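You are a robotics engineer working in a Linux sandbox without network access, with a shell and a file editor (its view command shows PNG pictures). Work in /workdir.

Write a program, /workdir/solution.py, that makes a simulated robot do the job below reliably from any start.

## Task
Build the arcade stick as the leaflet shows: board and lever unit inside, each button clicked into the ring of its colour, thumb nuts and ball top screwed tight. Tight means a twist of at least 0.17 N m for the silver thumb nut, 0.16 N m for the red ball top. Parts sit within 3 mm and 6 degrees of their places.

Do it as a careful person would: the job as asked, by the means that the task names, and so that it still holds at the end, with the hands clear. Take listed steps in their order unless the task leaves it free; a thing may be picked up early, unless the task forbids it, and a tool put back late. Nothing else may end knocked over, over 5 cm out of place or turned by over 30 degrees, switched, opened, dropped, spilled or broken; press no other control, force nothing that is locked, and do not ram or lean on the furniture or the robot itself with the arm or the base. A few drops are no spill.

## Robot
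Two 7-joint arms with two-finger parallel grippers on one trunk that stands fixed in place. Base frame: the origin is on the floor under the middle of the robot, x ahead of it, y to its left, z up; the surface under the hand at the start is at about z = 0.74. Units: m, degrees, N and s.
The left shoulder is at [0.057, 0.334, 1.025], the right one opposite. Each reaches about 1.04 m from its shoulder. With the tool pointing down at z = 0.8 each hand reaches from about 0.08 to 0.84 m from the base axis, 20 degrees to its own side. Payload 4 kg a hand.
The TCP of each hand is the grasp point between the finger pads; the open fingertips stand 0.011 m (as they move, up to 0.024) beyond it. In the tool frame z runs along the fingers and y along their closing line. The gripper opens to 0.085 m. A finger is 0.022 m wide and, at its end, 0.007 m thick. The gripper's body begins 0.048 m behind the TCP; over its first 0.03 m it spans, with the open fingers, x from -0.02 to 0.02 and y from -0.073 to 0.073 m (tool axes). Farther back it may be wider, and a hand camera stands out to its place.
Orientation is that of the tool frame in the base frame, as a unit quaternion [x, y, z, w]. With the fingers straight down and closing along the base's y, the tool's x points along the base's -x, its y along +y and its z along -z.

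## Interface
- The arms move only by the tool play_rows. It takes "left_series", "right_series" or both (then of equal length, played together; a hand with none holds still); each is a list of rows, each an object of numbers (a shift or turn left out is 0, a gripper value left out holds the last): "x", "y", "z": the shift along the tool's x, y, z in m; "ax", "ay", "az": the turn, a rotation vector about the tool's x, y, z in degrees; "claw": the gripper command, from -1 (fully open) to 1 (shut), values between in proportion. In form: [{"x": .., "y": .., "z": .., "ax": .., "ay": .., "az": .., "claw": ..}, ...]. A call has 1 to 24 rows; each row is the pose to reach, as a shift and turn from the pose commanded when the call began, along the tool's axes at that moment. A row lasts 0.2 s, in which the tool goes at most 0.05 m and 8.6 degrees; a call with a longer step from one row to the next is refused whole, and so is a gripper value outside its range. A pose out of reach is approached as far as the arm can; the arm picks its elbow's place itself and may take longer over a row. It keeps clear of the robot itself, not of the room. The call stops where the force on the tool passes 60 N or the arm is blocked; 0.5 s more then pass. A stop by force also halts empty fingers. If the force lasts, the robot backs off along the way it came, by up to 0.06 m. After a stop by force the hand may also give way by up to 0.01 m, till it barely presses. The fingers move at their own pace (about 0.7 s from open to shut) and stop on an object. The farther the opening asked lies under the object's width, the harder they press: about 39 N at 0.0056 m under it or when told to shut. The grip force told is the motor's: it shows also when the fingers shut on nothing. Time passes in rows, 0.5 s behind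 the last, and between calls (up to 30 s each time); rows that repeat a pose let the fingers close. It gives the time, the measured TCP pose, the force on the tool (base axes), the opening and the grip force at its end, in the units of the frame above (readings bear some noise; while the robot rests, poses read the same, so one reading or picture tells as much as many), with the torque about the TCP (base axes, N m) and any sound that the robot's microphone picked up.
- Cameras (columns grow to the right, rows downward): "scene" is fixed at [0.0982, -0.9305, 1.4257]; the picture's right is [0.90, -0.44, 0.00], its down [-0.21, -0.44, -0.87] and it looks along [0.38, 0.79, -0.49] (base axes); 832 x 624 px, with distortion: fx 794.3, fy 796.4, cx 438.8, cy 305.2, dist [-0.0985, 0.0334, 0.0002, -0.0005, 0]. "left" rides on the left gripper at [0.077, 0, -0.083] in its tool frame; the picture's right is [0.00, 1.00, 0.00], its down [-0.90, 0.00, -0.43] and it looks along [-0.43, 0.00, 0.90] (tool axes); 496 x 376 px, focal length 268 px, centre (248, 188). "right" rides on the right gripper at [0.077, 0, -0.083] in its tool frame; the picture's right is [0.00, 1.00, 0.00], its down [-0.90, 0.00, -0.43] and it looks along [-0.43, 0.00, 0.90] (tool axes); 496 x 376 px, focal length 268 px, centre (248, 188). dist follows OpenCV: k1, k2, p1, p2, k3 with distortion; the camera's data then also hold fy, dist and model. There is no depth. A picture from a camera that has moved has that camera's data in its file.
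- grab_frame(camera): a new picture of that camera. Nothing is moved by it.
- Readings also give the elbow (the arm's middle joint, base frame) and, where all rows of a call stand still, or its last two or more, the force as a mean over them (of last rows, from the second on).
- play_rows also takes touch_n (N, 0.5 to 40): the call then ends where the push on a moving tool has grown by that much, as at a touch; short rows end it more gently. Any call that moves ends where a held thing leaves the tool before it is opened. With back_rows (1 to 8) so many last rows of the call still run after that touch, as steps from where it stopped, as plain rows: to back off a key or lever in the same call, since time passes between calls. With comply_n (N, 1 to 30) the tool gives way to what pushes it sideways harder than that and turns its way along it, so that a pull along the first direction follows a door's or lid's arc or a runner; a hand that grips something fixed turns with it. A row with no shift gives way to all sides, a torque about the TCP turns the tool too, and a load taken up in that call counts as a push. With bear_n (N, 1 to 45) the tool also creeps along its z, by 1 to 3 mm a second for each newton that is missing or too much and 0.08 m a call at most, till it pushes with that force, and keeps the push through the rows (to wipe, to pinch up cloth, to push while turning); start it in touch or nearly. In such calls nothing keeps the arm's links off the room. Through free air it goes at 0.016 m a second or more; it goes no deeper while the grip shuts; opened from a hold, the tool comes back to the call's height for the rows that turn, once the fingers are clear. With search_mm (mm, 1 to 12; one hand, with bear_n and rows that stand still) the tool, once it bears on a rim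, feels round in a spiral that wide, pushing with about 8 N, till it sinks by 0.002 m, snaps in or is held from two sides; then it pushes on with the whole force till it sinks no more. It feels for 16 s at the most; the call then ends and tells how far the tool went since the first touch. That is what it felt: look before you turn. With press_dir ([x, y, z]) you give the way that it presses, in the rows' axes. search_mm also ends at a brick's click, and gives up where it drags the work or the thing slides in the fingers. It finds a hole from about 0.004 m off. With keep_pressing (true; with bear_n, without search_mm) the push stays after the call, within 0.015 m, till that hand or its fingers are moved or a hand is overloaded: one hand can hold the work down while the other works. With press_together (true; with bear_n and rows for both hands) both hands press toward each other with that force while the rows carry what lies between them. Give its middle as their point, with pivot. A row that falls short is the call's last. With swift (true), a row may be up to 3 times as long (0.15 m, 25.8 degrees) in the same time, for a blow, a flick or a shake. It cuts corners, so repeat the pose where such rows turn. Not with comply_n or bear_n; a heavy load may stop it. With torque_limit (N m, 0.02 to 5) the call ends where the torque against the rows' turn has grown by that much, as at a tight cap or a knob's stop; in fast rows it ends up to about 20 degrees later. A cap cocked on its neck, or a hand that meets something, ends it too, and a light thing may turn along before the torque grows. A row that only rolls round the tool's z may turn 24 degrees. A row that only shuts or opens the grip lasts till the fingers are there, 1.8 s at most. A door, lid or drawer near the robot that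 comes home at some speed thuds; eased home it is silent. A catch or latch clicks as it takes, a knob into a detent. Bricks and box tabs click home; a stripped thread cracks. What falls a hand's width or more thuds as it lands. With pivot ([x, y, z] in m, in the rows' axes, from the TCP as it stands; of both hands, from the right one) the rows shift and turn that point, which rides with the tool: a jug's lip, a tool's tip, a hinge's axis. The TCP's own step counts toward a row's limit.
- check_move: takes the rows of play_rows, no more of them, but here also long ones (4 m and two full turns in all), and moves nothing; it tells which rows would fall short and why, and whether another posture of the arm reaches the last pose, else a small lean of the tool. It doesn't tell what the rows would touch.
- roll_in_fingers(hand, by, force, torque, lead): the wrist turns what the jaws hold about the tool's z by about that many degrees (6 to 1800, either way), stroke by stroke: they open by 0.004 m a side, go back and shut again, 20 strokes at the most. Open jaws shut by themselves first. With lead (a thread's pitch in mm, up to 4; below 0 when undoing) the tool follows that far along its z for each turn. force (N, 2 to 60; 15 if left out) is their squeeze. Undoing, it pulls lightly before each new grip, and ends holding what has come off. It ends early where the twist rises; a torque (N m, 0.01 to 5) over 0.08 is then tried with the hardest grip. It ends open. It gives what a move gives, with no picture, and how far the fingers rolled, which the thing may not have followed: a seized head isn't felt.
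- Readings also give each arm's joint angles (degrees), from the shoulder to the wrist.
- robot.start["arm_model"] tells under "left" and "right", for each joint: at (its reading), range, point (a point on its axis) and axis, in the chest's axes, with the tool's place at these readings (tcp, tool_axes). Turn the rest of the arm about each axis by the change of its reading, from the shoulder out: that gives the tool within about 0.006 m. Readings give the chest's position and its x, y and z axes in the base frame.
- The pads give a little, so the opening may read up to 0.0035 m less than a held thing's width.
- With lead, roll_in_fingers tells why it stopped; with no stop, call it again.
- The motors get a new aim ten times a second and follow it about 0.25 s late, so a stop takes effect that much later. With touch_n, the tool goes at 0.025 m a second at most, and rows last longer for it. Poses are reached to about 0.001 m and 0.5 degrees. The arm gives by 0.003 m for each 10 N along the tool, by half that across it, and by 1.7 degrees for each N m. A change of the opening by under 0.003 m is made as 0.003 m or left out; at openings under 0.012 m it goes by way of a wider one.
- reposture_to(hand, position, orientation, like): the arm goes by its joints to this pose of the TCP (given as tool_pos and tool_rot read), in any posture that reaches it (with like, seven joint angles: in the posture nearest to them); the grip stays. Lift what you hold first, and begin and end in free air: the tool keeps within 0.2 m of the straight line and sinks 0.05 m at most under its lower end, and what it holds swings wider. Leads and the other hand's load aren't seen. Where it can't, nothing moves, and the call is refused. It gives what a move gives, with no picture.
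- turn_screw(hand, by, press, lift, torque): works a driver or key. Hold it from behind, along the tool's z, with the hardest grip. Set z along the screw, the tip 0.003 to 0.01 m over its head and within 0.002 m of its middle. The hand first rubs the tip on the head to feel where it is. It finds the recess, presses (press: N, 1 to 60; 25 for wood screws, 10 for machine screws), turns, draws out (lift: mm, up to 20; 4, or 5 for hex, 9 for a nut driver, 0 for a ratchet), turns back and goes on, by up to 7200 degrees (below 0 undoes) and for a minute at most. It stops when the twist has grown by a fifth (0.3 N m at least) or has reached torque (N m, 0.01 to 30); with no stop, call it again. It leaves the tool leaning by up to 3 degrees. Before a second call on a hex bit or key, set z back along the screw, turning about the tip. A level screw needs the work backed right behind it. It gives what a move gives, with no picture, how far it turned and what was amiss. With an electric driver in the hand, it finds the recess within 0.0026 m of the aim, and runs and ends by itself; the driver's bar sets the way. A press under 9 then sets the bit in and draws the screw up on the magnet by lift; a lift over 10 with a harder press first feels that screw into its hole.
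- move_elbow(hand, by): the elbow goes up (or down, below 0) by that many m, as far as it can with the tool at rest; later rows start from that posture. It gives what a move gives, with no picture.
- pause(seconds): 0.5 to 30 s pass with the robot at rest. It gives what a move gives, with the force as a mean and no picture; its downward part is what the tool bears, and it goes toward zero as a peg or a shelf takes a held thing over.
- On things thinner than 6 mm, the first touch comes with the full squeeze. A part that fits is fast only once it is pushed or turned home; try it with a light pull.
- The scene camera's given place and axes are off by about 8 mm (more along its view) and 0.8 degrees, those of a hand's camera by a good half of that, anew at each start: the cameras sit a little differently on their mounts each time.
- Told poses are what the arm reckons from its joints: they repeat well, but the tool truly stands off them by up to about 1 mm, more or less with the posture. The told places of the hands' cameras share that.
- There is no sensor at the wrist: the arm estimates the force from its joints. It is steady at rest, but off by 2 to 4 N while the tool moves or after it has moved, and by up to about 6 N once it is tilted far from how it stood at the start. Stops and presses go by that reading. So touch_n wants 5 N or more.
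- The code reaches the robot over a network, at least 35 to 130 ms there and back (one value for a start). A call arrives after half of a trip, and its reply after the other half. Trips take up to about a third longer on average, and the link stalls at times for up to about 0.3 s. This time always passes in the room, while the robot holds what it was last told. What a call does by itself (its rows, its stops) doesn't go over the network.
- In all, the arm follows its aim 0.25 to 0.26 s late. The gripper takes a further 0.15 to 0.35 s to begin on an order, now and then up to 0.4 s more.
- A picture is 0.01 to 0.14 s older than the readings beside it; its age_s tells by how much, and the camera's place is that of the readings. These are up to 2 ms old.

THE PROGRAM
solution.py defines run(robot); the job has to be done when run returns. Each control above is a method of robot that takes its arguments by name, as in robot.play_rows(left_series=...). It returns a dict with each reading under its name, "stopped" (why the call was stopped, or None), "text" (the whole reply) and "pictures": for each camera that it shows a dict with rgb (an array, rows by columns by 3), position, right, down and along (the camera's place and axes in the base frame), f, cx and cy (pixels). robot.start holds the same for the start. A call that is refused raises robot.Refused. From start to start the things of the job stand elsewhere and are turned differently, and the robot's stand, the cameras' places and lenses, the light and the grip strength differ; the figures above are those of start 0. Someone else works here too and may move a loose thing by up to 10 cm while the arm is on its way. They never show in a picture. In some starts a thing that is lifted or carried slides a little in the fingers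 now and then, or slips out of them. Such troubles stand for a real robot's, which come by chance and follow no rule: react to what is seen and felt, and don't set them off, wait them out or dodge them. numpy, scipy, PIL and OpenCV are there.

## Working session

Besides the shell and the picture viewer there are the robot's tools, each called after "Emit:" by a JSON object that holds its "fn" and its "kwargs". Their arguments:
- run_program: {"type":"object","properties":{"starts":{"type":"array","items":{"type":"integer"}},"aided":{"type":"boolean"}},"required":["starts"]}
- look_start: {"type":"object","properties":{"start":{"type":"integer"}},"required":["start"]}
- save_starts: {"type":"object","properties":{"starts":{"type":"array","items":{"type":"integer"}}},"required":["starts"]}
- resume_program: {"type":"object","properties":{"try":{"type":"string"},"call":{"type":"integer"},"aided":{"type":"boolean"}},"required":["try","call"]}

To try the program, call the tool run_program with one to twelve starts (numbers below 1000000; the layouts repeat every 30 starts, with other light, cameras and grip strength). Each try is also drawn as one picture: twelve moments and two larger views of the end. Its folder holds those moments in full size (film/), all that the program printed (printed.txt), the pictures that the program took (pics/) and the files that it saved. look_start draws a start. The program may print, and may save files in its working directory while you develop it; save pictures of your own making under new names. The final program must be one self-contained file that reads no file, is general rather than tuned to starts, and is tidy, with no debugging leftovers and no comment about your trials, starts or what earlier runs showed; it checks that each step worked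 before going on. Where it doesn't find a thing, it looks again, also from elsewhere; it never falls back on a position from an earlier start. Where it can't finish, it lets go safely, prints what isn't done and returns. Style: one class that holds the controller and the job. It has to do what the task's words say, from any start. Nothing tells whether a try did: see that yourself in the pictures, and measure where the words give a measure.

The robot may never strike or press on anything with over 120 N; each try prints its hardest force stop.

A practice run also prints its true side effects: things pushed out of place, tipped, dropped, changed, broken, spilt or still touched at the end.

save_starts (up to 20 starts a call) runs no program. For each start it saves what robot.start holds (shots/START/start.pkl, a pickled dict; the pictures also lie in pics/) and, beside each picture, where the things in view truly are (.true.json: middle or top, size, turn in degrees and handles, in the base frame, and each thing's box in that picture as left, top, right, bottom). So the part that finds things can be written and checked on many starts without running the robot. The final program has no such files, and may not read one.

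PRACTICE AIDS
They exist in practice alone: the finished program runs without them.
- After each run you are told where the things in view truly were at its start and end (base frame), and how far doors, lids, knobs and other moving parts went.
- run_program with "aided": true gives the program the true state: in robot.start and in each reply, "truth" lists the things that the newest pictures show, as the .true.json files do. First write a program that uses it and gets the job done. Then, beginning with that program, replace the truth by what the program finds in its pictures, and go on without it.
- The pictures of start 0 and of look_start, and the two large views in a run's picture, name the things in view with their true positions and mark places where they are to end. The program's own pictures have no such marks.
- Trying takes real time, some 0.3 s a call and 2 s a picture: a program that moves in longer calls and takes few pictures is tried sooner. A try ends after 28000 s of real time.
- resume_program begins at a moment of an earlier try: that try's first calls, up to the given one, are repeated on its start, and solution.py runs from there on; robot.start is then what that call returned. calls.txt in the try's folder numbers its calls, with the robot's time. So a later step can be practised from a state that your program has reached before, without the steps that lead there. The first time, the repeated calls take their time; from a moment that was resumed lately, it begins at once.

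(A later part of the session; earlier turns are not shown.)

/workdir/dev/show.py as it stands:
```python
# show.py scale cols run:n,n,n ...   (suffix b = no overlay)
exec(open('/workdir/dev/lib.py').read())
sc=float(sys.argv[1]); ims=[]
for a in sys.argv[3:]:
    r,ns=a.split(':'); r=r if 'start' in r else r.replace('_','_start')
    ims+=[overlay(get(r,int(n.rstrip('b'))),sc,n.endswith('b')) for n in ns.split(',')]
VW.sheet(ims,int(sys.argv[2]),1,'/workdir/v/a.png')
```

Emit:
{"fn": "run_program", "kwargs": {"starts": [90,91,92,94,96,97,100,105,113,114]}}

```text
start 90: the program ran to its end; ended at 1336 s after 764 calls; force stops 0; side effects: none; picture: runs/023_start90/film.png
truly, at the start (base frame, m): arcade stick case middle [0.662, 0.246, 0.774], turned -95.0 degrees; encoder board middle [0.542, 0.486, 0.745], turned 58.0 degrees; lever unit middle [0.551, 0.667, 0.78], turned -63.0 degrees; top panel middle [0.732, 0.568, 0.764], turned -90.0 degrees; shaft cover middle [0.524, 0.012, 0.754], turned -73.0 degrees; dust washer middle [0.688, -0.016, 0.754], turned -90.0 degrees; silver thumb nut middle [0.501, 0.394, 0.746], turned 180.0 degrees; silver thumb nut middle [0.498, 0.074, 0.746], turned 87.0 degrees; silver thumb nut middle [0.479, 0.028, 0.746], turned -56.0 degrees; silver thumb nut middle [0.679, 0.07, 0.746], turned 117.0 degrees; red arcade button middle [0.532, 0.321, 0.755], turned 169.0 degrees; yellow arcade button middle [0.426, -0.041, 0.755], turned 93.0 degrees; green arcade button middle [0.636, -0.278, 0.755], turned -26.0 degrees; blue arcade button middle [0.538, -0.034, 0.755], turned 177.0 degrees; red arcade button middle [0.501, 0.143, 0.755], turned 158.0 degrees; yellow arcade button middle [0.491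, -0.264, 0.755], turned 13.0 degrees
truly, at the end (base frame, m): arcade stick case middle [0.648, 0.25, 0.774], turned -95.0 degrees; lever unit middle [0.647, 0.328, 0.79], turned -96.0 degrees; top panel middle [0.647, 0.251, 0.794], turned -95.0 degrees; shaft cover middle [0.647, 0.328, 0.806], turned -44.0 degrees; dust washer middle [0.647, 0.329, 0.798], turned -68.0 degrees; silver thumb nut middle [0.737, 0.366, 0.803], turned 131.0 degrees; silver thumb nut middle [0.715, 0.121, 0.803], turned -40.0 degrees; silver thumb nut middle [0.559, 0.134, 0.803], turned -82.0 degrees; silver thumb nut middle [0.581, 0.379, 0.803], turned 95.0 degrees; red arcade button middle [0.654, 0.258, 0.792], turned 162.0 degrees; yellow arcade button middle [0.664, 0.218, 0.792], turned 163.0 degrees; blue arcade button middle [0.653, 0.141, 0.792], turned -110.0 degrees; red arcade button middle [0.615, 0.262, 0.792], turned 161.0 degrees; yellow arcade button middle [0.626, 0.222, 0.792], turned 77.0 degrees; small white button middle [0.712, 0.214, 0.792], turned -61.0 degrees; small white button middle [0.716, 0.253, 0.792], turned -151.0 degrees
[525 928s] Trying again: the yellow button is not where it was.
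[616 1052s] Trying again: the cover does not go into its place.
[647 1103s] Trying again: the washer is not where it was.
[656 1121s] Trying again: the washer is not where it was.
[665 1138s] Trying again: the washer is not where it was.
[674 1155s] Trying again: the washer is not where it was.
[761 1329s] The arcade stick is built.

start 91: the program ran to its end; ended at 621 s after 320 calls; force stops 3, the hardest at 78 N; side effects: fight panel is still touched; fight nut4 is still touched; picture: runs/023_start91/film.png
truly, at the start (base frame, m): arcade stick case middle [0.573, 0.195, 0.774], turned -87.0 degrees; encoder board middle [0.405, 0.43, 0.745], turned -112.0 degrees; lever unit middle [0.401, 0.614, 0.78], turned -78.0 degrees; top panel middle [0.595, 0.535, 0.764], turned -82.0 degrees; shaft cover middle [0.417, 0.084, 0.754], turned -180.0 degrees; dust washer middle [0.658, -0.011, 0.754], turned -65.0 degrees; silver thumb nut middle [0.357, 0.33, 0.746], turned -93.0 degrees; silver thumb nut middle [0.418, 0.014, 0.746], turned 170.0 degrees; silver thumb nut middle [0.507, -0.001, 0.746], turned -102.0 degrees; silver thumb nut middle [0.549, -0.121, 0.746], turned 105.0 degrees; red arcade button middle [0.49, -0.186, 0.755], turned -172.0 degrees; yellow arcade button middle [0.551, -0.063, 0.755], turned 56.0 degrees; green arcade button middle [0.408, -0.224, 0.755], turned -134.0 degrees; blue arcade button middle [0.445, -0.06, 0.755], turned -5.0 degrees; red arcade button middle [0.609, -0.303, 0.755], turned 112.0 degrees; yellow arcade button middle [0.59, 0.003, 0.755], turned 99.0 degrees
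truly, at the end (base frame, m): arcade stick case middle [0.683, -0.089, 0.774], turned -19.0 degrees; encoder board middle [0.733, -0.091, 0.76], turned -18.0 degrees; lever unit middle [0.607, -0.071, 0.79], turned 161.0 degrees; top panel middle [0.683, -0.088, 0.794], turned -19.0 degrees; shaft cover middle [0.417, 0.084, 0.754], turned -180.0 degrees; dust washer middle [0.81, -0.205, 0.754], turned 4.0 degrees; silver thumb nut middle [0.592, 0.025, 0.803], turned -58.0 degrees; silver thumb nut middle [0.825, -0.054, 0.803], turned -150.0 degrees; silver thumb nut middle [0.774, -0.202, 0.803], turned -77.0 degrees; silver thumb nut middle [0.542, -0.123, 0.808], turned 82.0 degrees; red arcade button middle [0.49, -0.186, 0.755], turned -172.0 degrees; yellow arcade button middle [0.552, -0.162, 0.755], turned -121.0 degrees; green arcade button middle [0.408, -0.224, 0.755], turned -134.0 degrees; blue arcade button middle [0.445, -0.06, 0.755], turned -5.0 degrees; red arcade button middle [0.609, -0.303, 0.755], turned 112.0 degrees; yellow arcade button middle [0.789, -0.24, 0.755], turned -95.0 degrees
[276 546s] Trying again: the nut does not go into its place.
[313 611s] Trying again: the nut does not go into its place.
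[315 616s] Trying again: the left hand was held up on its way.
[316 617s] Trying again: the left hand was held up on its way.
[317 618s] Trying again: the left hand was held up on its way.
[318 619s] Trying again: the left hand was held up on its way.
[319 620s] Trying again: the left hand was held up on its way.
[319 620s] Stopped: the trouble does not pass. Not done: nut, white button, white button, red button, yellow button, green button, blue button, red button, yellow button, green button, blue button, cover, washer, ball.
[320 621s] The hand is not parked: the left hand was held up on its way.

start 92: the program ran to its end; ended at 169 s after 114 calls; force stops 7, the hardest at 76 N; side effects: fight nut1 is still touched; picture: runs/023_start92/film.png
truly, at the start (base frame, m): arcade stick case middle [0.607, 0.258, 0.774], turned -84.0 degrees; encoder board middle [0.439, 0.497, 0.745], turned -83.0 degrees; lever unit middle [0.428, 0.663, 0.78], turned -25.0 degrees; top panel middle [0.621, 0.562, 0.764], turned -82.0 degrees; shaft cover middle [0.751, -0.064, 0.754], turned 119.0 degrees; dust washer middle [0.624, 0.068, 0.754], turned -73.0 degrees; silver thumb nut middle [0.408, 0.332, 0.746], turned -36.0 degrees; silver thumb nut middle [0.554, 0.042, 0.746], turned 68.0 degrees; silver thumb nut middle [0.741, 0.305, 0.746], turned -4.0 degrees; silver thumb nut middle [0.473, 0.216, 0.746], turned 138.0 degrees; red arcade button middle [0.595, -0.091, 0.755], turned 68.0 degrees; yellow arcade button middle [0.486, 0.031, 0.755], turned 132.0 degrees; green arcade button middle [0.427, 0.145, 0.755], turned -174.0 degrees; blue arcade button middle [0.605, -0.007, 0.755], turned -5.0 degrees; red arcade button middle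 [0.805, 0.044, 0.755], turned -61.0 degrees; yellow arcade button middle [0.548, -0.309, 0.755], turned 61.0 degrees
truly, at the end (base frame, m): arcade stick case middle [0.472, 0.209, 0.783], turned -32.0 degrees; encoder board middle [0.521, 0.196, 0.772], turned -31.0 degrees; lever unit middle [0.401, 0.244, 0.796], turned -32.0 degrees; top panel middle [0.472, 0.21, 0.804], turned -32.0 degrees; shaft cover middle [0.751, -0.064, 0.754], turned 119.0 degrees; dust washer middle [0.624, 0.068, 0.754], turned -73.0 degrees; silver thumb nut middle [0.408, 0.341, 0.811], turned -58.0 degrees; silver thumb nut middle [0.554, 0.042, 0.746], turned 68.0 degrees; silver thumb nut middle [0.741, 0.305, 0.746], turned -4.0 degrees; red arcade button middle [0.595, -0.091, 0.755], turned 68.0 degrees; yellow arcade button middle [0.486, 0.031, 0.755], turned 132.0 degrees; green arcade button middle [0.403, 0.114, 0.755], turned -179.0 degrees; blue arcade button middle [0.605, -0.007, 0.755], turned -5.0 degrees; red arcade button middle [0.805, 0.044, 0.755], turned -61.0 degrees; yellow arcade button middle [0.548, -0.309, 0.755], turned 61.0 degrees; green arcade button middle [0.523, -0.186, 0.755], turned -118.0 degrees
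[107 158s] Trying again: the panel is not where it was.
[108 161s] Trying again: the left hand was held up on its way.
[109 162s] Trying again: the left hand was held up on its way.
[110 163s] Trying again: the left hand was held up on its way.
[111 165s] Trying again: the left hand was held up on its way.
[112 166s] Trying again: the left hand was held up on its way.
[113 167s] Trying again: the left hand was held up on its way.
[113 167s] Stopped: the trouble does not pass. Not done: nut, nut, nut, nut, white button, white button, red button, yellow button, green button, blue button, red button, yellow button, green button, blue button, cover, washer, ball.
[114 169s] The hand is not parked: the left hand was held up on its way.

start 94: the program ran to its end; ended at 1279 s after 716 calls; force stops 0; side effects: none; picture: runs/023_start94/film.png
truly, at the start (base frame, m): arcade stick case middle [0.588, 0.114, 0.774], turned 90.0 degrees; encoder board middle [0.451, 0.378, 0.745], turned 64.0 degrees; lever unit middle [0.482, 0.512, 0.78], turned -168.0 degrees; top panel middle [0.639, 0.464, 0.764], turned -100.0 degrees; shaft cover middle [0.51, -0.075, 0.754], turned -151.0 degrees; dust washer middle [0.648, -0.14, 0.754], turned -70.0 degrees; silver thumb nut middle [0.606, 0.355, 0.746], turned 121.0 degrees; silver thumb nut middle [0.411, 0.1, 0.746], turned 82.0 degrees; silver thumb nut middle [0.75, 0.246, 0.746], turned 146.0 degrees; silver thumb nut middle [0.441, -0.084, 0.746], turned -170.0 degrees; red arcade button middle [0.431, -0.159, 0.755], turned -80.0 degrees; yellow arcade button middle [0.414, -0.016, 0.755], turned -107.0 degrees; green arcade button middle [0.482, -0.263, 0.755], turned -18.0 degrees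; blue arcade button middle [0.406, -0.239, 0.755], turned 62.0 degrees; red arcade button middle [0.792, -0.264, 0.755], turned -74.0 degrees; yellow arcade button middle [0.574, -0.088, 0.755], turned -138.0 degrees
truly, at the end (base frame, m): arcade stick case middle [0.583, 0.117, 0.774], turned 91.0 degrees; lever unit middle [0.592, 0.039, 0.79], turned 90.0 degrees; top panel middle [0.582, 0.118, 0.794], turned 91.0 degrees; shaft cover middle [0.592, 0.04, 0.806], turned -100.0 degrees; dust washer middle [0.591, 0.04, 0.798], turned -56.0 degrees; silver thumb nut middle [0.503, 0.239, 0.803], turned 58.0 degrees; silver thumb nut middle [0.506, -0.007, 0.803], turned 33.0 degrees; silver thumb nut middle [0.662, -0.005, 0.803], turned 84.0 degrees; silver thumb nut middle [0.659, 0.241, 0.803], turned -178.0 degrees; red arcade button middle [0.576, 0.11, 0.792], turned -49.0 degrees; yellow arcade button middle [0.561, 0.149, 0.792], turned -15.0 degrees; green arcade button middle [0.561, 0.188, 0.792], turned -9.0 degrees; blue arcade button middle [0.564, 0.227, 0.792], turned 101.0 degrees; red arcade button middle [0.615, 0.111, 0.792], turned -57.0 degrees; yellow arcade button middle [0.6, 0.149, 0.792], turned -121.0 degrees; green arcade button middle [0.6, 0.188, 0.792], turned 69.0 degrees
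[45 79s] Trying again: the board is not down in its seat.
[209 362s] Trying again: the nut does not go into its place.
[713 1271s] The arcade stick is built.

start 96: the program ran to its end; ended at 1156 s after 657 calls; force stops 0; side effects: none; picture: runs/023_start96/film.png
truly, at the start (base frame, m): arcade stick case middle [0.634, 0.272, 0.774], turned -91.0 degrees; encoder board middle [0.449, 0.596, 0.745], turned -36.0 degrees; lever unit middle [0.454, 0.726, 0.78], turned 154.0 degrees; top panel middle [0.637, 0.611, 0.764], turned -92.0 degrees; shaft cover middle [0.502, 0.066, 0.754], turned 134.0 degrees; dust washer middle [0.712, 0.071, 0.754], turned -68.0 degrees; silver thumb nut middle [0.423, 0.202, 0.746], turned -8.0 degrees; silver thumb nut middle [0.417, 0.297, 0.746], turned -46.0 degrees; silver thumb nut middle [0.447, 0.13, 0.746], turned -26.0 degrees; silver thumb nut middle [0.475, 0.4, 0.746], turned 177.0 degrees; red arcade button middle [0.474, 0.331, 0.755], turned -28.0 degrees; yellow arcade button middle [0.7, -0.009, 0.755], turned -59.0 degrees; green arcade button middle [0.571, -0.185, 0.755], turned -92.0 degrees; blue arcade button middle [0.522, -0.132, 0.755], turned 17.0 degrees; red arcade button middle [0.56, 0.042, 0.755], turned 82.0 degrees; yellow arcade button middle [0.822, -0.08, 0.755], turned -54.0 degrees
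truly, at the end (base frame, m): arcade stick case middle [0.634, 0.272, 0.774], turned -90.0 degrees; lever unit middle [0.626, 0.35, 0.79], turned 89.0 degrees; top panel middle [0.635, 0.272, 0.794], turned -90.0 degrees; shaft cover middle [0.626, 0.35, 0.806], turned 172.0 degrees; dust washer middle [0.626, 0.35, 0.798], turned -48.0 degrees; silver thumb nut middle [0.711, 0.148, 0.803], turned -40.0 degrees; silver thumb nut middle [0.713, 0.394, 0.803], turned -103.0 degrees; silver thumb nut middle [0.557, 0.395, 0.803], turned -39.0 degrees; silver thumb nut middle [0.555, 0.149, 0.803], turned 113.0 degrees; red arcade button middle [0.641, 0.28, 0.792], turned -27.0 degrees; yellow arcade button middle [0.654, 0.241, 0.792], turned -75.0 degrees; green arcade button middle [0.615, 0.202, 0.792], turned 6.0 degrees; blue arcade button middle [0.611, 0.163, 0.792], turned 50.0 degrees; red arcade button middle [0.602, 0.28, 0.792], turned 124.0 degrees; yellow arcade button middle [0.615, 0.241, 0.792], turned 46.0 degrees; green arcade button middle [0.654, 0.202, 0.792], turned -18.0 degrees
[577 1003s] Trying again: the washer is not where it was.
[587 1021s] Trying again: the washer is not where it was.
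[654 1151s] The arcade stick is built.

start 97: the program ran to its end; ended at 1387 s after 770 calls; force stops 0; side effects: none; picture: runs/023_start97/film.png
truly, at the start (base frame, m): arcade stick case middle [0.624, 0.165, 0.774], turned -89.0 degrees; encoder board middle [0.461, 0.429, 0.745], turned -53.0 degrees; lever unit middle [0.48, 0.546, 0.78], turned 80.0 degrees; top panel middle [0.653, 0.557, 0.764], turned -94.0 degrees; shaft cover middle [0.487, -0.247, 0.754], turned 71.0 degrees; dust washer middle [0.628, -0.027, 0.754], turned -68.0 degrees; silver thumb nut middle [0.46, 0.283, 0.746], turned -145.0 degrees; silver thumb nut middle [0.442, 0.043, 0.746], turned 19.0 degrees; silver thumb nut middle [0.768, 0.134, 0.746], turned 106.0 degrees; silver thumb nut middle [0.774, 0.004, 0.746], turned -103.0 degrees; red arcade button middle [0.718, -0.029, 0.755], turned -92.0 degrees; yellow arcade button middle [0.474, 0.1, 0.755], turned -136.0 degrees; green arcade button middle [0.601, -0.198, 0.755], turned -145.0 degrees; blue arcade button middle [0.498, -0.119, 0.755], turned -90.0 degrees; red arcade button middle [0.509, -0.022, 0.755], turned 30.0 degrees; yellow arcade button middle [0.758, 0.215, 0.755], turned 109.0 degrees
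truly, at the end (base frame, m): arcade stick case middle [0.605, 0.169, 0.774], turned -89.0 degrees; lever unit middle [0.595, 0.247, 0.79], turned -89.0 degrees; top panel middle [0.604, 0.17, 0.794], turned -89.0 degrees; shaft cover middle [0.595, 0.247, 0.806], turned 96.0 degrees; dust washer middle [0.595, 0.247, 0.798], turned -41.0 degrees; silver thumb nut middle [0.68, 0.294, 0.803], turned 170.0 degrees; silver thumb nut middle [0.529, 0.044, 0.803], turned 167.0 degrees; silver thumb nut middle [0.524, 0.29, 0.803], turned -96.0 degrees; red arcade button middle [0.571, 0.177, 0.792], turned -84.0 degrees; yellow arcade button middle [0.624, 0.139, 0.792], turned -155.0 degrees; blue arcade button middle [0.622, 0.061, 0.792], turned -71.0 degrees; red arcade button middle [0.61, 0.178, 0.792], turned 52.0 degrees; yellow arcade button middle [0.585, 0.138, 0.792], turned 177.0 degrees; green arcade button middle [0.586, 0.099, 0.792], turned -138.0 degrees; blue arcade button middle [0.583, 0.06, 0.792], turned 65.0 degrees; small white button middle [0.672, 0.179, 0.792], turned -55.0 degrees
[184 336s] Trying again: the nut does not go into its place.
[283 540s] Trying again: the nut slid in the fingers.
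[305 578s] Trying again: the nut slid in the fingers.
[403 778s] Trying again: the nut slid in the fingers.
[767 1379s] The arcade stick is built.

start 100: the program ran to its end; ended at 756 s after 416 calls; force stops 4, the hardest at 72 N; side effects: fight panel is still touched; fight nut4 is still touched; picture: runs/023_start100/film.png
truly, at the start (base frame, m): arcade stick case middle [0.675, 0.201, 0.774], turned -98.0 degrees; encoder board middle [0.583, 0.501, 0.745], turned 157.0 degrees; lever unit middle [0.583, 0.681, 0.78], turned -173.0 degrees; top panel middle [0.751, 0.511, 0.764], turned -103.0 degrees; shaft cover middle [0.606, 0.014, 0.754], turned 96.0 degrees; dust washer middle [0.725, -0.024, 0.754], turned -70.0 degrees; silver thumb nut middle [0.552, 0.274, 0.746], turned -117.0 degrees; silver thumb nut middle [0.538, 0.408, 0.746], turned 99.0 degrees; silver thumb nut middle [0.503, 0.342, 0.746], turned 3.0 degrees; silver thumb nut middle [0.81, 0.16, 0.746], turned 141.0 degrees; red arcade button middle [0.65, -0.003, 0.755], turned 165.0 degrees; yellow arcade button middle [0.488, 0.005, 0.755], turned 67.0 degrees; green arcade button middle [0.685, -0.18, 0.755], turned -52.0 degrees; blue arcade button middle [0.782, -0.113, 0.755], turned 107.0 degrees; red arcade button middle [0.481, -0.124, 0.755], turned -60.0 degrees; yellow arcade button middle [0.577, -0.054, 0.755], turned 142.0 degrees
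truly, at the end (base frame, m): arcade stick case middle [0.6, 0.271, 0.774], turned -95.0 degrees; encoder board middle [0.61, 0.223, 0.76], turned -95.0 degrees; lever unit middle [0.598, 0.35, 0.79], turned -95.0 degrees; top panel middle [0.599, 0.272, 0.794], turned -95.0 degrees; shaft cover middle [0.606, 0.014, 0.754], turned 96.0 degrees; dust washer middle [0.725, -0.024, 0.754], turned -70.0 degrees; silver thumb nut middle [0.668, 0.142, 0.803], turned 20.0 degrees; silver thumb nut middle [0.687, 0.387, 0.803], turned -37.0 degrees; silver thumb nut middle [0.533, 0.414, 0.806], turned 137.0 degrees; red arcade button middle [0.65, -0.003, 0.755], turned 165.0 degrees; green arcade button middle [0.685, -0.18, 0.755], turned -52.0 degrees; blue arcade button middle [0.782, -0.113, 0.755], turned 107.0 degrees; yellow arcade button middle [0.577, -0.054, 0.755], turned 142.0 degrees; green arcade button middle [0.838, -0.174, 0.755], turned 19.0 degrees; blue arcade button middle [0.522, -0.32, 0.755], turned 76.0 degrees; small white button middle [0.59, 0.455, 0.755], turned -168.0 degrees
[340 640s] Trying again: the nut slid in the fingers.
[375 696s] Trying again: the nut does not go into its place.
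[410 749s] Trying again: the nut does not go into its place.
[412 751s] Trying again: the left hand was held up on its way.
[413 752s] Trying again: the left hand was held up on its way.
[414 754s] Trying again: the left hand was held up on its way.
[415 755s] Trying again: the left hand was held up on its way.
[415 755s] Stopped: the trouble does not pass. Not done: nut, white button, white button, red button, yellow button, green button, blue button, red button, yellow button, green button, blue button, cover, washer, ball.
[416 756s] The hand is not parked: the left hand was held up on its way.

start 105: the program ran to its end; ended at 426 s after 261 calls; force stops 0; side effects: none; picture: runs/023_start105/film.png
truly, at the start (base frame, m): arcade stick case middle [0.584, 0.264, 0.774], turned 92.0 degrees; encoder board middle [0.379, 0.525, 0.745], turned 7.0 degrees; lever unit middle [0.365, 0.65, 0.78], turned 31.0 degrees; top panel middle [0.537, 0.581, 0.764], turned -84.0 degrees; shaft cover middle [0.475, -0.017, 0.754], turned -18.0 degrees; dust washer middle [0.53, 0.017, 0.754], turned -92.0 degrees; silver thumb nut middle [0.377, 0.447, 0.746], turned 101.0 degrees; silver thumb nut middle [0.434, 0.338, 0.746], turned 79.0 degrees; silver thumb nut middle [0.394, 0.089, 0.746], turned -164.0 degrees; silver thumb nut middle [0.367, 0.23, 0.746], turned -155.0 degrees; red arcade button middle [0.733, 0.003, 0.755], turned -173.0 degrees; yellow arcade button middle [0.444, 0.111, 0.755], turned -25.0 degrees; green arcade button middle [0.599, -0.007, 0.755], turned -54.0 degrees; blue arcade button middle [0.445, -0.134, 0.755], turned 44.0 degrees; red arcade button middle [0.386, 0.297, 0.755], turned -151.0 degrees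; yellow arcade button middle [0.408, 0.171, 0.755], turned 157.0 degrees
truly, at the end (base frame, m): arcade stick case middle [0.534, 0.272, 0.789], turned 73.0 degrees; encoder board middle [0.533, 0.322, 0.778], turned 73.0 degrees; lever unit middle [0.521, 0.194, 0.803], turned 73.0 degrees; top panel middle [0.538, 0.27, 0.809], turned 73.0 degrees; shaft cover middle [0.475, -0.017, 0.754], turned -18.0 degrees; dust washer middle [0.53, 0.017, 0.754], turned -92.0 degrees; silver thumb nut middle [0.377, 0.447, 0.746], turned 101.0 degrees; silver thumb nut middle [0.434, 0.338, 0.746], turned 79.0 degrees; silver thumb nut middle [0.394, 0.089, 0.746], turned -164.0 degrees; silver thumb nut middle [0.366, 0.226, 0.746], turned 178.0 degrees; red arcade button middle [0.733, 0.003, 0.755], turned -173.0 degrees; yellow arcade button middle [0.444, 0.111, 0.755], turned -25.0 degrees; green arcade button middle [0.599, -0.007, 0.755], turned -54.0 degrees; blue arcade button middle [0.445, -0.134, 0.755], turned 44.0 degrees; red arcade button middle [0.386, 0.297, 0.755], turned -151.0 degrees; yellow arcade button middle [0.418, 0.199, 0.755], turned 157.0 degrees
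[108 168s] Trying again: the nut slid in the fingers.
[131 205s] Trying again: the panel is not where it was.
[161 256s] Trying again: the nut slid in the fingers.
[184 293s] Trying again: the panel is not where it was.
[207 332s] Trying again: the panel is not where it was.
[230 371s] Trying again: the panel is not where it was.
[253 410s] Trying again: the panel is not where it was.
[253 410s] Stopped: the trouble does not pass. Not done: nut, nut, nut, nut, white button, white button, red button, yellow button, green button, blue button, red button, yellow button, green button, blue button, cover, washer, ball.

start 113: the program ran to its end; ended at 1287 s after 735 calls; force stops 0; side effects: none; picture: runs/023_start113/film.png
truly, at the start (base frame, m): arcade stick case middle [0.614, 0.142, 0.774], turned 89.0 degrees; encoder board middle [0.489, 0.443, 0.745], turned -149.0 degrees; lever unit middle [0.502, 0.579, 0.78], turned -95.0 degrees; top panel middle [0.674, 0.48, 0.764], turned -99.0 degrees; shaft cover middle [0.727, -0.17, 0.754], turned 104.0 degrees; dust washer middle [0.679, -0.065, 0.754], turned -90.0 degrees; silver thumb nut middle [0.572, -0.043, 0.746], turned 32.0 degrees; silver thumb nut middle [0.761, 0.081, 0.746], turned -16.0 degrees; silver thumb nut middle [0.713, -0.121, 0.746], turned -26.0 degrees; silver thumb nut middle [0.478, -0.14, 0.746], turned -40.0 degrees; red arcade button middle [0.809, -0.179, 0.755], turned -110.0 degrees; yellow arcade button middle [0.647, -0.155, 0.755], turned 132.0 degrees; green arcade button middle [0.774, -0.043, 0.755], turned 50.0 degrees; blue arcade button middle [0.465, -0.063, 0.755], turned 18.0 degrees; red arcade button middle [0.582, -0.371, 0.755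], turned -52.0 degrees; yellow arcade button middle [0.439, -0.319, 0.755], turned 159.0 degrees
truly, at the end (base frame, m): arcade stick case middle [0.602, 0.147, 0.774], turned 89.0 degrees; lever unit middle [0.608, 0.069, 0.79], turned -92.0 degrees; top panel middle [0.601, 0.148, 0.794], turned 89.0 degrees; shaft cover middle [0.608, 0.069, 0.806], turned 114.0 degrees; dust washer middle [0.608, 0.069, 0.798], turned -82.0 degrees; silver thumb nut middle [0.526, 0.271, 0.803], turned 28.0 degrees; silver thumb nut middle [0.682, 0.268, 0.803], turned -72.0 degrees; silver thumb nut middle [0.677, 0.022, 0.803], turned -50.0 degrees; silver thumb nut middle [0.521, 0.025, 0.803], turned -69.0 degrees; red arcade button middle [0.634, 0.139, 0.792], turned -100.0 degrees; yellow arcade button middle [0.621, 0.178, 0.792], turned 48.0 degrees; green arcade button middle [0.621, 0.217, 0.792], turned -60.0 degrees; blue arcade button middle [0.587, 0.257, 0.792], turned 36.0 degrees; red arcade button middle [0.595, 0.14, 0.792], turned -4.0 degrees; yellow arcade button middle [0.582, 0.179, 0.792], turned -167.0 degrees; green arcade button middle [0.582, 0.218, 0.792], turned -97.0 degrees
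[220 398s] Trying again: the nut is not where it was.
[732 1280s] The arcade stick is built.

start 114: the program ran to its end; ended at 387 s after 254 calls; force stops 0; side effects: none; picture: runs/023_start114/film.png
truly, at the start (base frame, m): arcade stick case middle [0.627, 0.09, 0.774], turned -90.0 degrees; encoder board middle [0.459, 0.307, 0.745], turned -106.0 degrees; lever unit middle [0.49, 0.526, 0.78], turned -43.0 degrees; top panel middle [0.668, 0.432, 0.764], turned -91.0 degrees; shaft cover middle [0.748, -0.119, 0.754], turned 61.0 degrees; dust washer middle [0.669, -0.153, 0.754], turned -99.0 degrees; silver thumb nut middle [0.537, 0.34, 0.746], turned -37.0 degrees; silver thumb nut middle [0.764, 0.05, 0.746], turned 84.0 degrees; silver thumb nut middle [0.441, 0.204, 0.746], turned 149.0 degrees; silver thumb nut middle [0.431, -0.232, 0.746], turned 168.0 degrees; red arcade button middle [0.489, -0.069, 0.755], turned -147.0 degrees; yellow arcade button middle [0.499, -0.158, 0.755], turned 44.0 degrees; green arcade button middle [0.483, -0.356, 0.755], turned -147.0 degrees; blue arcade button middle [0.735, -0.249, 0.755], turned -22.0 degrees; red arcade button middle [0.583, -0.115, 0.755], turned 133.0 degrees; yellow arcade button middle [0.484, -0.235, 0.755], turned -177.0 degrees
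truly, at the end (base frame, m): arcade stick case middle [0.47, 0.071, 0.774], turned -48.0 degrees; encoder board middle [0.513, 0.044, 0.761], turned -48.0 degrees; lever unit middle [0.412, 0.123, 0.79], turned -48.0 degrees; top panel middle [0.471, 0.071, 0.794], turned -48.0 degrees; shaft cover middle [0.748, -0.119, 0.754], turned 61.0 degrees; dust washer middle [0.669, -0.153, 0.754], turned -99.0 degrees; silver thumb nut middle [0.536, 0.341, 0.746], turned -39.0 degrees; silver thumb nut middle [0.764, 0.05, 0.746], turned 84.0 degrees; silver thumb nut middle [0.446, 0.214, 0.808], turned 137.0 degrees; silver thumb nut middle [0.431, -0.232, 0.746], turned 168.0 degrees; green arcade button middle [0.483, -0.356, 0.755], turned -147.0 degrees; blue arcade button middle [0.735, -0.249, 0.755], turned -22.0 degrees; yellow arcade button middle [0.484, -0.235, 0.755], turned -177.0 degrees; green arcade button middle [0.555, -0.345, 0.755], turned 138.0 degrees; blue arcade button middle [0.635, -0.425, 0.755], turned 176.0 degrees; small white button middle [0.172, -0.051, 0.059], turned 135.0 degrees
[135 194s] Trying again: the nut slid in the fingers.
[136 197s] Trying again: the nut slipped out of the fingers.
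[154 222s] Trying again: the panel is not where it was.
[177 259s] Trying again: the panel is not where it was.
[200 297s] Trying again: the panel is not where it was.
[223 334s] Trying again: the panel is not where it was.
[246 372s] Trying again: the panel is not where it was.
[246 372s] Stopped: the trouble does not pass. Not done: nut, nut, nut, nut, white button, white button, red button, yellow button, green button, blue button, red button, yellow button, green button, blue button, cover, washer, ball.
```

```bash
cd /workdir; W=260 ./lg 023_92 92 109; echo; W=200 ./lg 023_91 264 277
```

```text
92 139s l take/travel 5 [407. 332.4 802.8] y100 l0 e [-0.5 0.2 -0.] F [0.7 -0.8 1.6] Tz -0.04 w39.2 g0 J76
93 139s FIT take/confirm d [-0.23 -0.07 0.] at [407.25 332.17 740.] yaw -0.00 n 84 sup 0.93
94 140s l take/move 1 [406.8 332. 796.] y100 l0 e [-0.4 -0.2 0.2] F [-0.4 -0.6 0.4] Tz -0.1 w39.2 g0 J77
95 142s l take/move 6 [407.9 331.8 767.6] y100 l0 e [0.7 -0.4 -0.2] F [1. -1.1 0.6] Tz 0.05 w39.2 g0 J76
96 143s l take/fing 1 [407.9 331.9 767.6] y100 l0 e [0.7 -0.3 -0.2] F [0.9 -0.9 0.2] Tz 0.03 w24.8 g49 J76
97 143s FIT take/measure_hold d [0.28 -0.42 0.] at [-0.17 0.09 27.6] yaw 99.90 n 56 sup 0.96
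98 145s l insert/travel/rise/move 4 [407.3 332.2 878.] y100 l0 e [0.1 0. 0.3] F [0.1 -2.1 -0.6] Tz -0.1 w24.8 g49 J79
99 147s l insert/travel 9 [672.5 388.3 876.9] y106 l1 e [0.8 -0. -0.8] F [-1.4 -0.9 1.2] Tz 0.15 w24.8 g49 J79
100 147s FIT insert/check_hold d [-0.21 -0.16 0.] at [-0.38 -0.07 27.6] yaw 99.90 n 55 sup 0.80
100 147s FIT insert/confirm d [0.18 -0.39 0.01] at [607.79 257.1 791.74] yaw -83.62 n 233 sup 0.96
101 148s l ease/move 1 [672.2 388.1 851.] y106 l0 e [0.4 0.1 0.3] F [-1.5 0. 1.2] Tz -0.07 w24.8 g49 J80
102 150s l ease/move 5 [672.2 388. 835.3] y106 l0 e [0.4 0. 0.6] F [-0.4 -0.1 4.2] Tz 0.03 w24.8 g49 J80
103 154s l ease 21 [671. 388.3 833.7] y106 l0 e [-0.8 0.3 0.5] F [-2.3 1.1 2.2] Tz -0.18 w24.8 g48 J80
104 156s l ease/move 2 [671.1 388. 829.] y106 l0 e [-0.7 0. -0.2] F [-0.2 -0.4 0.8] Tz -0.03 w24.3 g49 J80 STOP stopped in row 2 (left hand): the force on the tool changed by as much as was asked; the commanded pose now lies on the row's line, as far along as 
105 157s l insert/travel/rise/move 2 [668.5 380.8 872.3] y106 l1 e [-2.6 -7.2 -5.4] F [-4.8 -6.8 -16.3] Tz -0.15 w23.2 g49 J79
106 158s l insert/travel 3 [670.1 381. 872.4] y106 l1 e [-1.7 -7. -5.3] F [-4.4 -7. -17.1] Tz -0.2 w23.2 g48 J79
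107 158s FIT insert/check_hold d [0.2 -0.01 0.] at [0.03 0.07 27.6] yaw 99.90 n 52 sup 0.50
107 158s FIT insert/confirm d [0.97 -1.59 0.06] r [0. 0. 0.18] at [608.77 255.51 791.8] yaw -83.45 n 246 sup 0.19
107 158s PRINT Trying again: the panel is not where it was.
108 161s l set_down/travel 11 [417.2 334.6 828.3] y100 l2 e [9.8 2.5 35.7] F [0.6 -3.4 1.7] Tz -0.01 w22.7 g48 J78 STOP stopped in row 11 (left hand): the force on the tool passed its limit at 60 N (the readings are from after the stop); the commanded pose is 
108 161s PRINT Trying again: the left hand was held up on its way.
109 162s l set_down/travel 4 [407.1 332.7 827.3] y100 l0 e [-0.3 0.6 34.7] F [0. -2.6 1.4] Tz 0.06 w22.7 g49 J78 STOP stopped in row 3 (left hand): the force on the tool passed its limit at 60 N (the readings are from after the stop); the commanded pose is now
109 162s PRINT Trying again: the left hand was held up on its way.

264 526s l insert/travel 14 [485.2 315.7 877.8] y-56 l0 e [-2.9 0.2 -0.3] F [0.4 -0.5 -0.1] Tz 0.09 w23.2 g46 J-77
265 526s FIT insert/check_hold d [-0.12 0.01 0.] at [-1.3 0.04 27.7] yaw -99.24 n 49 sup 1.00
265 526s FIT insert/confirm d [0.49 0.07 0.01] r [0. 0. -0.05] at [573.3 195.7 792.05] yaw -87.17 n 93 sup 0.97
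266 527s l ease/move 1 [487. 316.1 850.2] y-56 l0 e [-1.6 0.4 -1.] F [0.9 -0.1 1.4] Tz 0.13 w23.2 g46 J-75
267 529s l ease/move 5 [487.4 315. 835.3] y-56 l0 e [-1.2 -0.7 0.1] F [0.2 0.6 1.9] Tz 0.11 w23.2 g46 J-74
268 534s l ease 21 [487.6 314.7 833.8] y-56 l0 e [-1. -1. 0.1] F [2.6 -1.4 1.9] Tz 0.18 w23.2 g46 J-74
269 535s l ease/move 2 [487.4 314.4 829.4] y-56 l0 e [-1.2 -1.3 -0.3] F [1. 0.7 1.7] Tz 0.19 w23.2 g46 J-73 STOP stopped in row 2 (left hand): the force on the tool changed by as much as was asked; th
270 536s l insert/travel/rise/move 2 [486.7 315.2 878.1] y-56 l0 e [-0.7 0.8 -0.1] F [0.3 1.3 0.] Tz 0.06 w23.2 g46 J-77
271 537s l insert/travel 3 [487.9 316.2 878.] y-56 l0 e [-0.7 0.5 -0.2] F [0.3 1.3 -0.6] Tz 0.03 w23.2 g46 J-77
272 537s FIT insert/check_hold d [-0.13 0.03 0.] at [-1.31 0.06 27.7] yaw -99.24 n 50 sup 0.96
272 537s FIT insert/confirm d [-2.33 -0.44 -0.13] r [0. 0. 0.34] at [570.98 195.26 791.92] yaw -86.83 n 106 sup 0.95
273 538s l ease/move 1 [485.5 316. 851.7] y-56 l0 e [-0.1 1.3 0.7] F [1.2 0.7 0.8] Tz -0.11 w23.2 g46 J-76
274 540s l ease/move 4 [485.1 316.2 835.8] y-56 l0 e [-0.5 1.5 0.8] F [0. 1. 2.9] Tz -0.08 w23.2 g46 J-74
275 545s l ease 21 [484.9 314.2 833.7] y-56 l0 e [0.5 -2.8 -0.6] F [1.1 -0.3 1.3] Tz 0.1 w23.2 g46 J-74 STOP stopped in row 21 (left hand): the force on the tool changed by as much as was asked; the c
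276 546s l ease/move 2 [484.7 314.2 829.9] y-56 l0 e [-0.2 0. 0.4] F [1.4 0.5 1.6] Tz 0.03 w23.2 g46 J-74 STOP stopped in row 2 (left hand): the force on the tool changed by as much as was asked; the 
276 546s PRINT Trying again: the nut does not go into its place.
277 547s l set_down/travel/rise/move 1 [484.5 314.6 849.7] y-56 l0 e [-0.2 0.4 -0.] F [-0.4 0.3 0.1] Tz 0.01 w23.2 g46 J-75
```

View /workdir/runs/023_start92/film.png

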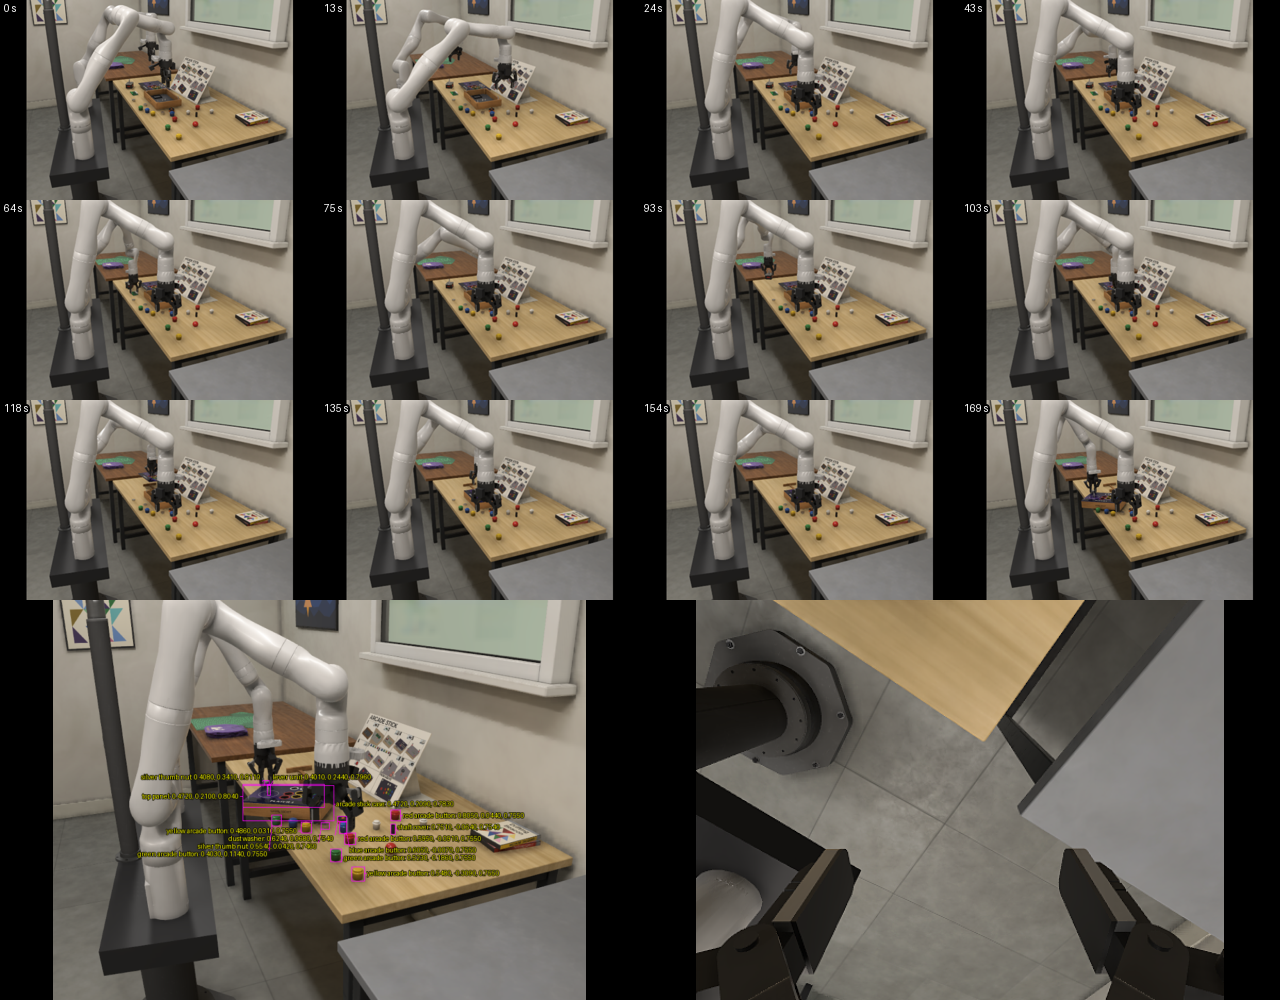

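```bash
cd /workdir
for a in "97 280 283" "97 302 305" "97 400 403" "100 337 340" "105 103 108" "114 130 136" "113 217 220"; do set -- $a; echo "== $1"; W=130 ./lg 023_$1 $2 $3 | grep -v 'confirm'; done
```

```text
== 97
280 535s FIT take/measure_hold d [-0.24 -0.29 0.] at [0.58 0.15 27.5] yaw -170.24 n 50 sup 1.00
281 537s l insert/travel/rise/move 4 [737.9 366.3 877.5] y-170 l0 e [-1.1 1.1 -0.4] F [-1.2 -0.1 -1.] Tz 0.13 w23.1 g40 J6
282 540s l insert/travel 12 [527.9 48.6 878.4] y160 l0 e [-0.5 0.3 0.5] F [0. 0.8 -1.1] Tz 0.05 w23.1 g40 J12
283 540s FIT insert/check_hold d [-0.12 0.01 0.] at [0.46 0.16 27.5] yaw -170.24 n 52 sup 0.27
283 540s PRINT Trying again: the nut slid in the fingers.
== 97
302 574s FIT take/measure_hold d [-0.26 -0.2 0.] at [-0.11 0.13 28.1] yaw -79.70 n 50 sup 0.98
303 575s l insert/travel/rise/move 4 [739. 366.2 878.3] y-80 l0 e [0.1 0.5 -0.2] F [-0.7 -0.1 -0.3] Tz 0.0 w23.1 g40 J-80
304 578s l insert/travel 12 [528.8 47.5 878.8] y-110 l0 e [0.1 -0.4 0.3] F [-1.1 0.4 -1.1] Tz 0.14 w23.1 g40 J-68
305 578s FIT insert/check_hold d [0. 0.05 0.] at [-0.1 0.18 28.1] yaw -79.70 n 52 sup 0.13
305 578s PRINT Trying again: the nut slid in the fingers.
== 97
400 776s l ease/move 2 [528.3 293.5 829.6] y180 l0 e [-0.7 -0.9 -0.2] F [0.2 0.1 -0.3] Tz 0.19 w24.4 g40 J22 STOP stopped in row 2
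401 777s l insert/travel/rise/move 2 [528.1 294.2 878.5] y180 l0 e [-0.2 0.7 0.2] F [-0.4 -0.5 0.] Tz -0.01 w23.1 g40 J19
402 778s l insert/travel 3 [529.1 294.4 878.3] y180 l0 e [0.1 0. 0.] F [-0.4 -0.6 0.1] Tz -0.01 w23.1 g40 J19
403 778s FIT insert/check_hold d [0.23 0.02 0.] at [-0.1 0.21 27.8] yaw 140.12 n 52 sup 0.38
403 778s PRINT Trying again: the nut slid in the fingers.
== 100
337 638s l ease/move 2 [581.1 346.2 829.3] y171 l0 e [-0.3 -1.1 -0.5] F [2.3 -2.4 0.5] Tz -0.05 w24.8 g39 J43 STOP stopped in row 
338 639s l insert/travel/rise/move 2 [580.9 348.3 878.2] y171 l0 e [-0.2 2.1 -0.1] F [0.6 -1.8 0.9] Tz -0.1 w24.8 g40 J40
339 640s l insert/travel 3 [581. 348.8 878.7] y171 l0 e [-0.4 1.5 0.4] F [1.4 -2.4 1.1] Tz -0.09 w24.8 g40 J41
340 640s FIT insert/check_hold d [0.19 0. 0.] at [-0.15 -0.09 27.6] yaw 179.77 n 55 sup 0.18
340 640s PRINT Trying again: the nut slid in the fingers.
== 105
103 160s l ease/move 5 [512.4 137.1 835.6] y-108 l0 e [0.2 -0.3 0.] F [-0.8 -0.4 4.3] Tz 0.05 w24.4 g37 J-69
104 165s l ease 21 [511.9 137.3 834.4] y-108 l0 e [-0.3 -0.1 0.3] F [-0.7 0.2 -0.2] Tz 0.0 w24.4 g37 J-69
105 166s l ease/move 2 [511.7 137.6 829.8] y-108 l0 e [-0.5 0.2 -0.3] F [-0.7 0.6 0.8] Tz 0.11 w24.1 g37 J-69 STOP stopped in row 
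106 167s l insert/travel/rise/move 2 [512. 141.8 870.] y-107 l1 e [0.3 4.2 -8.6] F [5.7 4.9 -17.5] Tz -0.11 w23.1 g37 J-72
107 168s l insert/travel 3 [512.1 141.8 870.2] y-107 l1 e [-0.1 4.4 -8.4] F [5.8 5. -17.4] Tz -0.09 w23.1 g37 J-72
108 168s FIT insert/check_hold d [0.07 0.01 0.] at [-0.08 -0.03 28.3] yaw -100.14 n 50 sup 0.16
108 168s PRINT Trying again: the nut slid in the fingers.
== 114
130 186s l ease/move 5 [669.8 232.4 835.3] y170 l0 e [-0.3 0.2 -0.4] F [2.1 -0.2 0.5] Tz 0.05 w24.4 g40 J1
131 190s l ease 21 [670.6 232.5 834.2] y170 l0 e [0.5 0.3 0.] F [0.7 -1.6 0.5] Tz 0.04 w24.4 g41 J1
132 192s l ease/move 2 [670.1 231.9 829.6] y170 l0 e [-0. -0.3 -0.6] F [0.7 0.4 -0.8] Tz 0.11 w24.4 g40 J1 STOP stopped in row 2 (
133 193s l insert/travel/rise/move 2 [667.8 229.7 871.8] y170 l0 e [-2.3 -2.2 -6.9] F [-0.6 -2.9 -13.8] Tz 0.14 w23.2 g41 J1
134 194s l insert/travel 3 [668.1 230.3 870.5] y170 l1 e [-2. -1.9 -8.2] F [-2.1 -3.8 -14.] Tz 0.04 w23.2 g41 J1
135 194s FIT insert/check_hold d [0.08 0.03 0.] at [-0.04 0.05 28.1] yaw 160.30 n 52 sup 0.25
135 194s PRINT Trying again: the nut slid in the fingers.
136 197s l set_down/travel 10 [447.2 203.1 838.5] y160 l1 e [4.9 -0.9 45.4] F [1. -0.3 -0.7] Tz 0.03 w0.0 g33 J-1 heard: thud STOP
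136 197s PRINT Trying again: the nut slipped out of the fingers.
== 113
217 396s l bring_over/take/travel 13 [759.9 82.7 867.] y-169 l10 e [1.7 2.1 -0.5] F [-1.4 -1. -0.6] Tz 0.2 w39.3 g0 J-23
219 398s l bring_over/take/travel 5 [759.1 81.3 802.3] y-170 l10 e [1.4 0.8 -0.2] F [0. 0.6 0.2] Tz 0.19 w39.3 g0 J-21
220 398s PRINT Trying again: the nut is not where it was.
```

```bash
cd /workdir && W=140 ./lg 023_90 600 616 | grep -v 'travel'; W=140 ./lg 023_90 645 647;  W=140 ./lg 023_90 654 656; W=140 ./lg 023_96 574 577; W=140 ./lg 023_94 40 45 FIT; W=140 ./lg 023_90 523 525; python dev/show.py 1 3 023_90:647,656,525 023_96:577 023_94:45 023_113:220
```

```text
600 1030s FIT take/confirm d [0.01 -0.03 0.] at [524.26 12.65 740.] yaw -0.00 n 50 sup 1.00
601 1031s l take/move 1 [524.5 12.7 808.2] y-160 l0 e [0.2 0. -0.1] F [2.2 0.8 -0.8] Tz 0.22 w28.2 g0 J-8
602 1032s l take/move 6 [524.4 12.5 780.6] y-160 l0 e [0.1 -0.2 0.3] F [2.4 0.7 2.5] Tz 0.17 w28.2 g0 J-8
603 1034s l take/fing 1 [524.5 12.9 780.7] y-160 l0 e [0.2 0.2 0.4] F [2.4 0.1 0.1] Tz 0.27 w14.1 g36 J-8
604 1034s FIT take/measure_hold d [-0.26 0.4 0.] at [-0.58 0.63 40.7] yaw -159.96 n 21 sup 1.00
607 1038s FIT insert/check_hold d [-0.14 0. 0.] at [-0.72 0.64 40.7] yaw -159.96 n 21 sup 1.00
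607 1038s FIT insert/confirm d [0.2 -0.17 0.05] r [0. 0. 0.03] at [647.26 251. 792.08] yaw -95.04 n 298 sup 0.97
608 1039s l ease/move 1 [645.4 330.8 876.3] y-125 l0 e [-0.6 0.6 0.8] F [3.9 -0.6 -0.1] Tz 0.12 w14.1 g36 J-14
609 1041s l ease/move 4 [646. 330.4 861.5] y-125 l0 e [-0. 0.2 2.] F [3.5 2.4 6.1] Tz 0.37 w14.1 g36 J-14
610 1046s l ease 21 [646.5 330.1 861.4] y-125 l0 e [0.5 -0.1 3.4] F [2.1 1.5 7.4] Tz 0.31 w14.1 g36 J-14
611 1047s l ease/move 8 [646.3 330.3 861.5] y-125 l0 e [0.3 0.1 26.7] F [1.3 1.2 2.1] Tz 0.32 w14.1 g36 J-14 STOP stopped in row 3 (left han
614 1049s FIT insert/check_hold d [-0.05 -0.09 0.] at [-0.63 0.54 40.7] yaw -159.96 n 21 sup 1.00
614 1049s FIT insert/confirm d [0.03 0.16 -0.18] r [0. 0. -0.02] at [647.29 251.16 791.9] yaw -95.07 n 304 sup 0.97
615 1050s l ease/move 1 [645.1 330.4 874.8] y-125 l0 e [-1. 0.1 -0.5] F [3.4 0.2 0.6] Tz 0.06 w14.1 g35 J-14
616 1052s l ease/move 5 [646. 330.4 861.4] y-125 l0 e [-0.1 0.1 2.1] F [1.7 1.3 3.3] Tz 0.3 w14.1 g36 J-14 STOP stopped in row 5 (left hand)
616 1052s PRINT Trying again: the cover does not go into its place.
645 1099s l let_go/rise/move 2 [646. 328.7 875.] y-75 l0 e [0.2 -0.4 0.2] F [1.6 0.6 0.1] Tz 0.11 w22.7 g0 J-65
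645 1099s STEP 18 washer cover (0, 0, 5.0) real 1812
646 1103s l take/travel 15 [686.6 -15.1 873.5] y180 l5 e [-0.3 0. 0.5] F [1.5 -0.8 -0.8] Tz 0.16 w51.5 g0 J-13
647 1103s PRINT Trying again: the washer is not where it was.
655 1121s l take/travel 13 [686.5 -15.4 872.9] y180 l5 e [-0.4 0.3 -0.1] F [3.3 0. 2.] Tz 0.03 w52.5 g0 J-13
656 1121s PRINT Trying again: the washer is not where it was.
574 999s l let_go/fing 1 [626.9 350.6 834.5] y-111 l0 e [-0.3 0.4 -0.] F [-0.7 -0.8 1.6] Tz 0.04 w22.4 g0 J-42
575 1000s l let_go/rise/move 2 [626.9 350.1 874.8] y-111 l0 e [-0.3 -0.1 0.3] F [0.5 -1.4 0.9] Tz -0.07 w22.4 g0 J-44
575 1000s STEP 18 washer cover (0, 0, 5.0) real 1673
576 1003s l take/travel 10 [710.6 70.2 872.3] y-120 l0 e [-0.7 -0.7 -0.8] F [0. -1.4 1.2] Tz -0.01 w52.8 g0 J-73
577 1003s PRINT Trying again: the washer is not where it was.
40 74s FIT insert/measure_hold d [-0.94 -0.19 -0.76] r [0.52 -2.53 0.55] at [-0.75 -0.03 22.16] yaw -179.71 n 172 sup 0.68
45 79s FIT check_seat d [0.04 -0.72 1.4] r [-2.03 1.38 0.65] at [573.99 161.82 756.75] yaw 90.62 n 174 sup 0.84
523 924s l take/travel/rise/move 2 [614.5 262. 877.5] y-165 l0 e [-0.8 1.1 -1.4] F [2.8 2. -1.3] Tz 0.07 w0.0 g27 J-6
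524 928s l take/travel 16 [486. -264.4 877.9] y150 l10 e [-1.7 0.7 -1.] F [3. 1.8 2.2] Tz 0.07 w47.4 g0 J-20
525 928s PRINT Trying again: the yellow button is not where it was.
```

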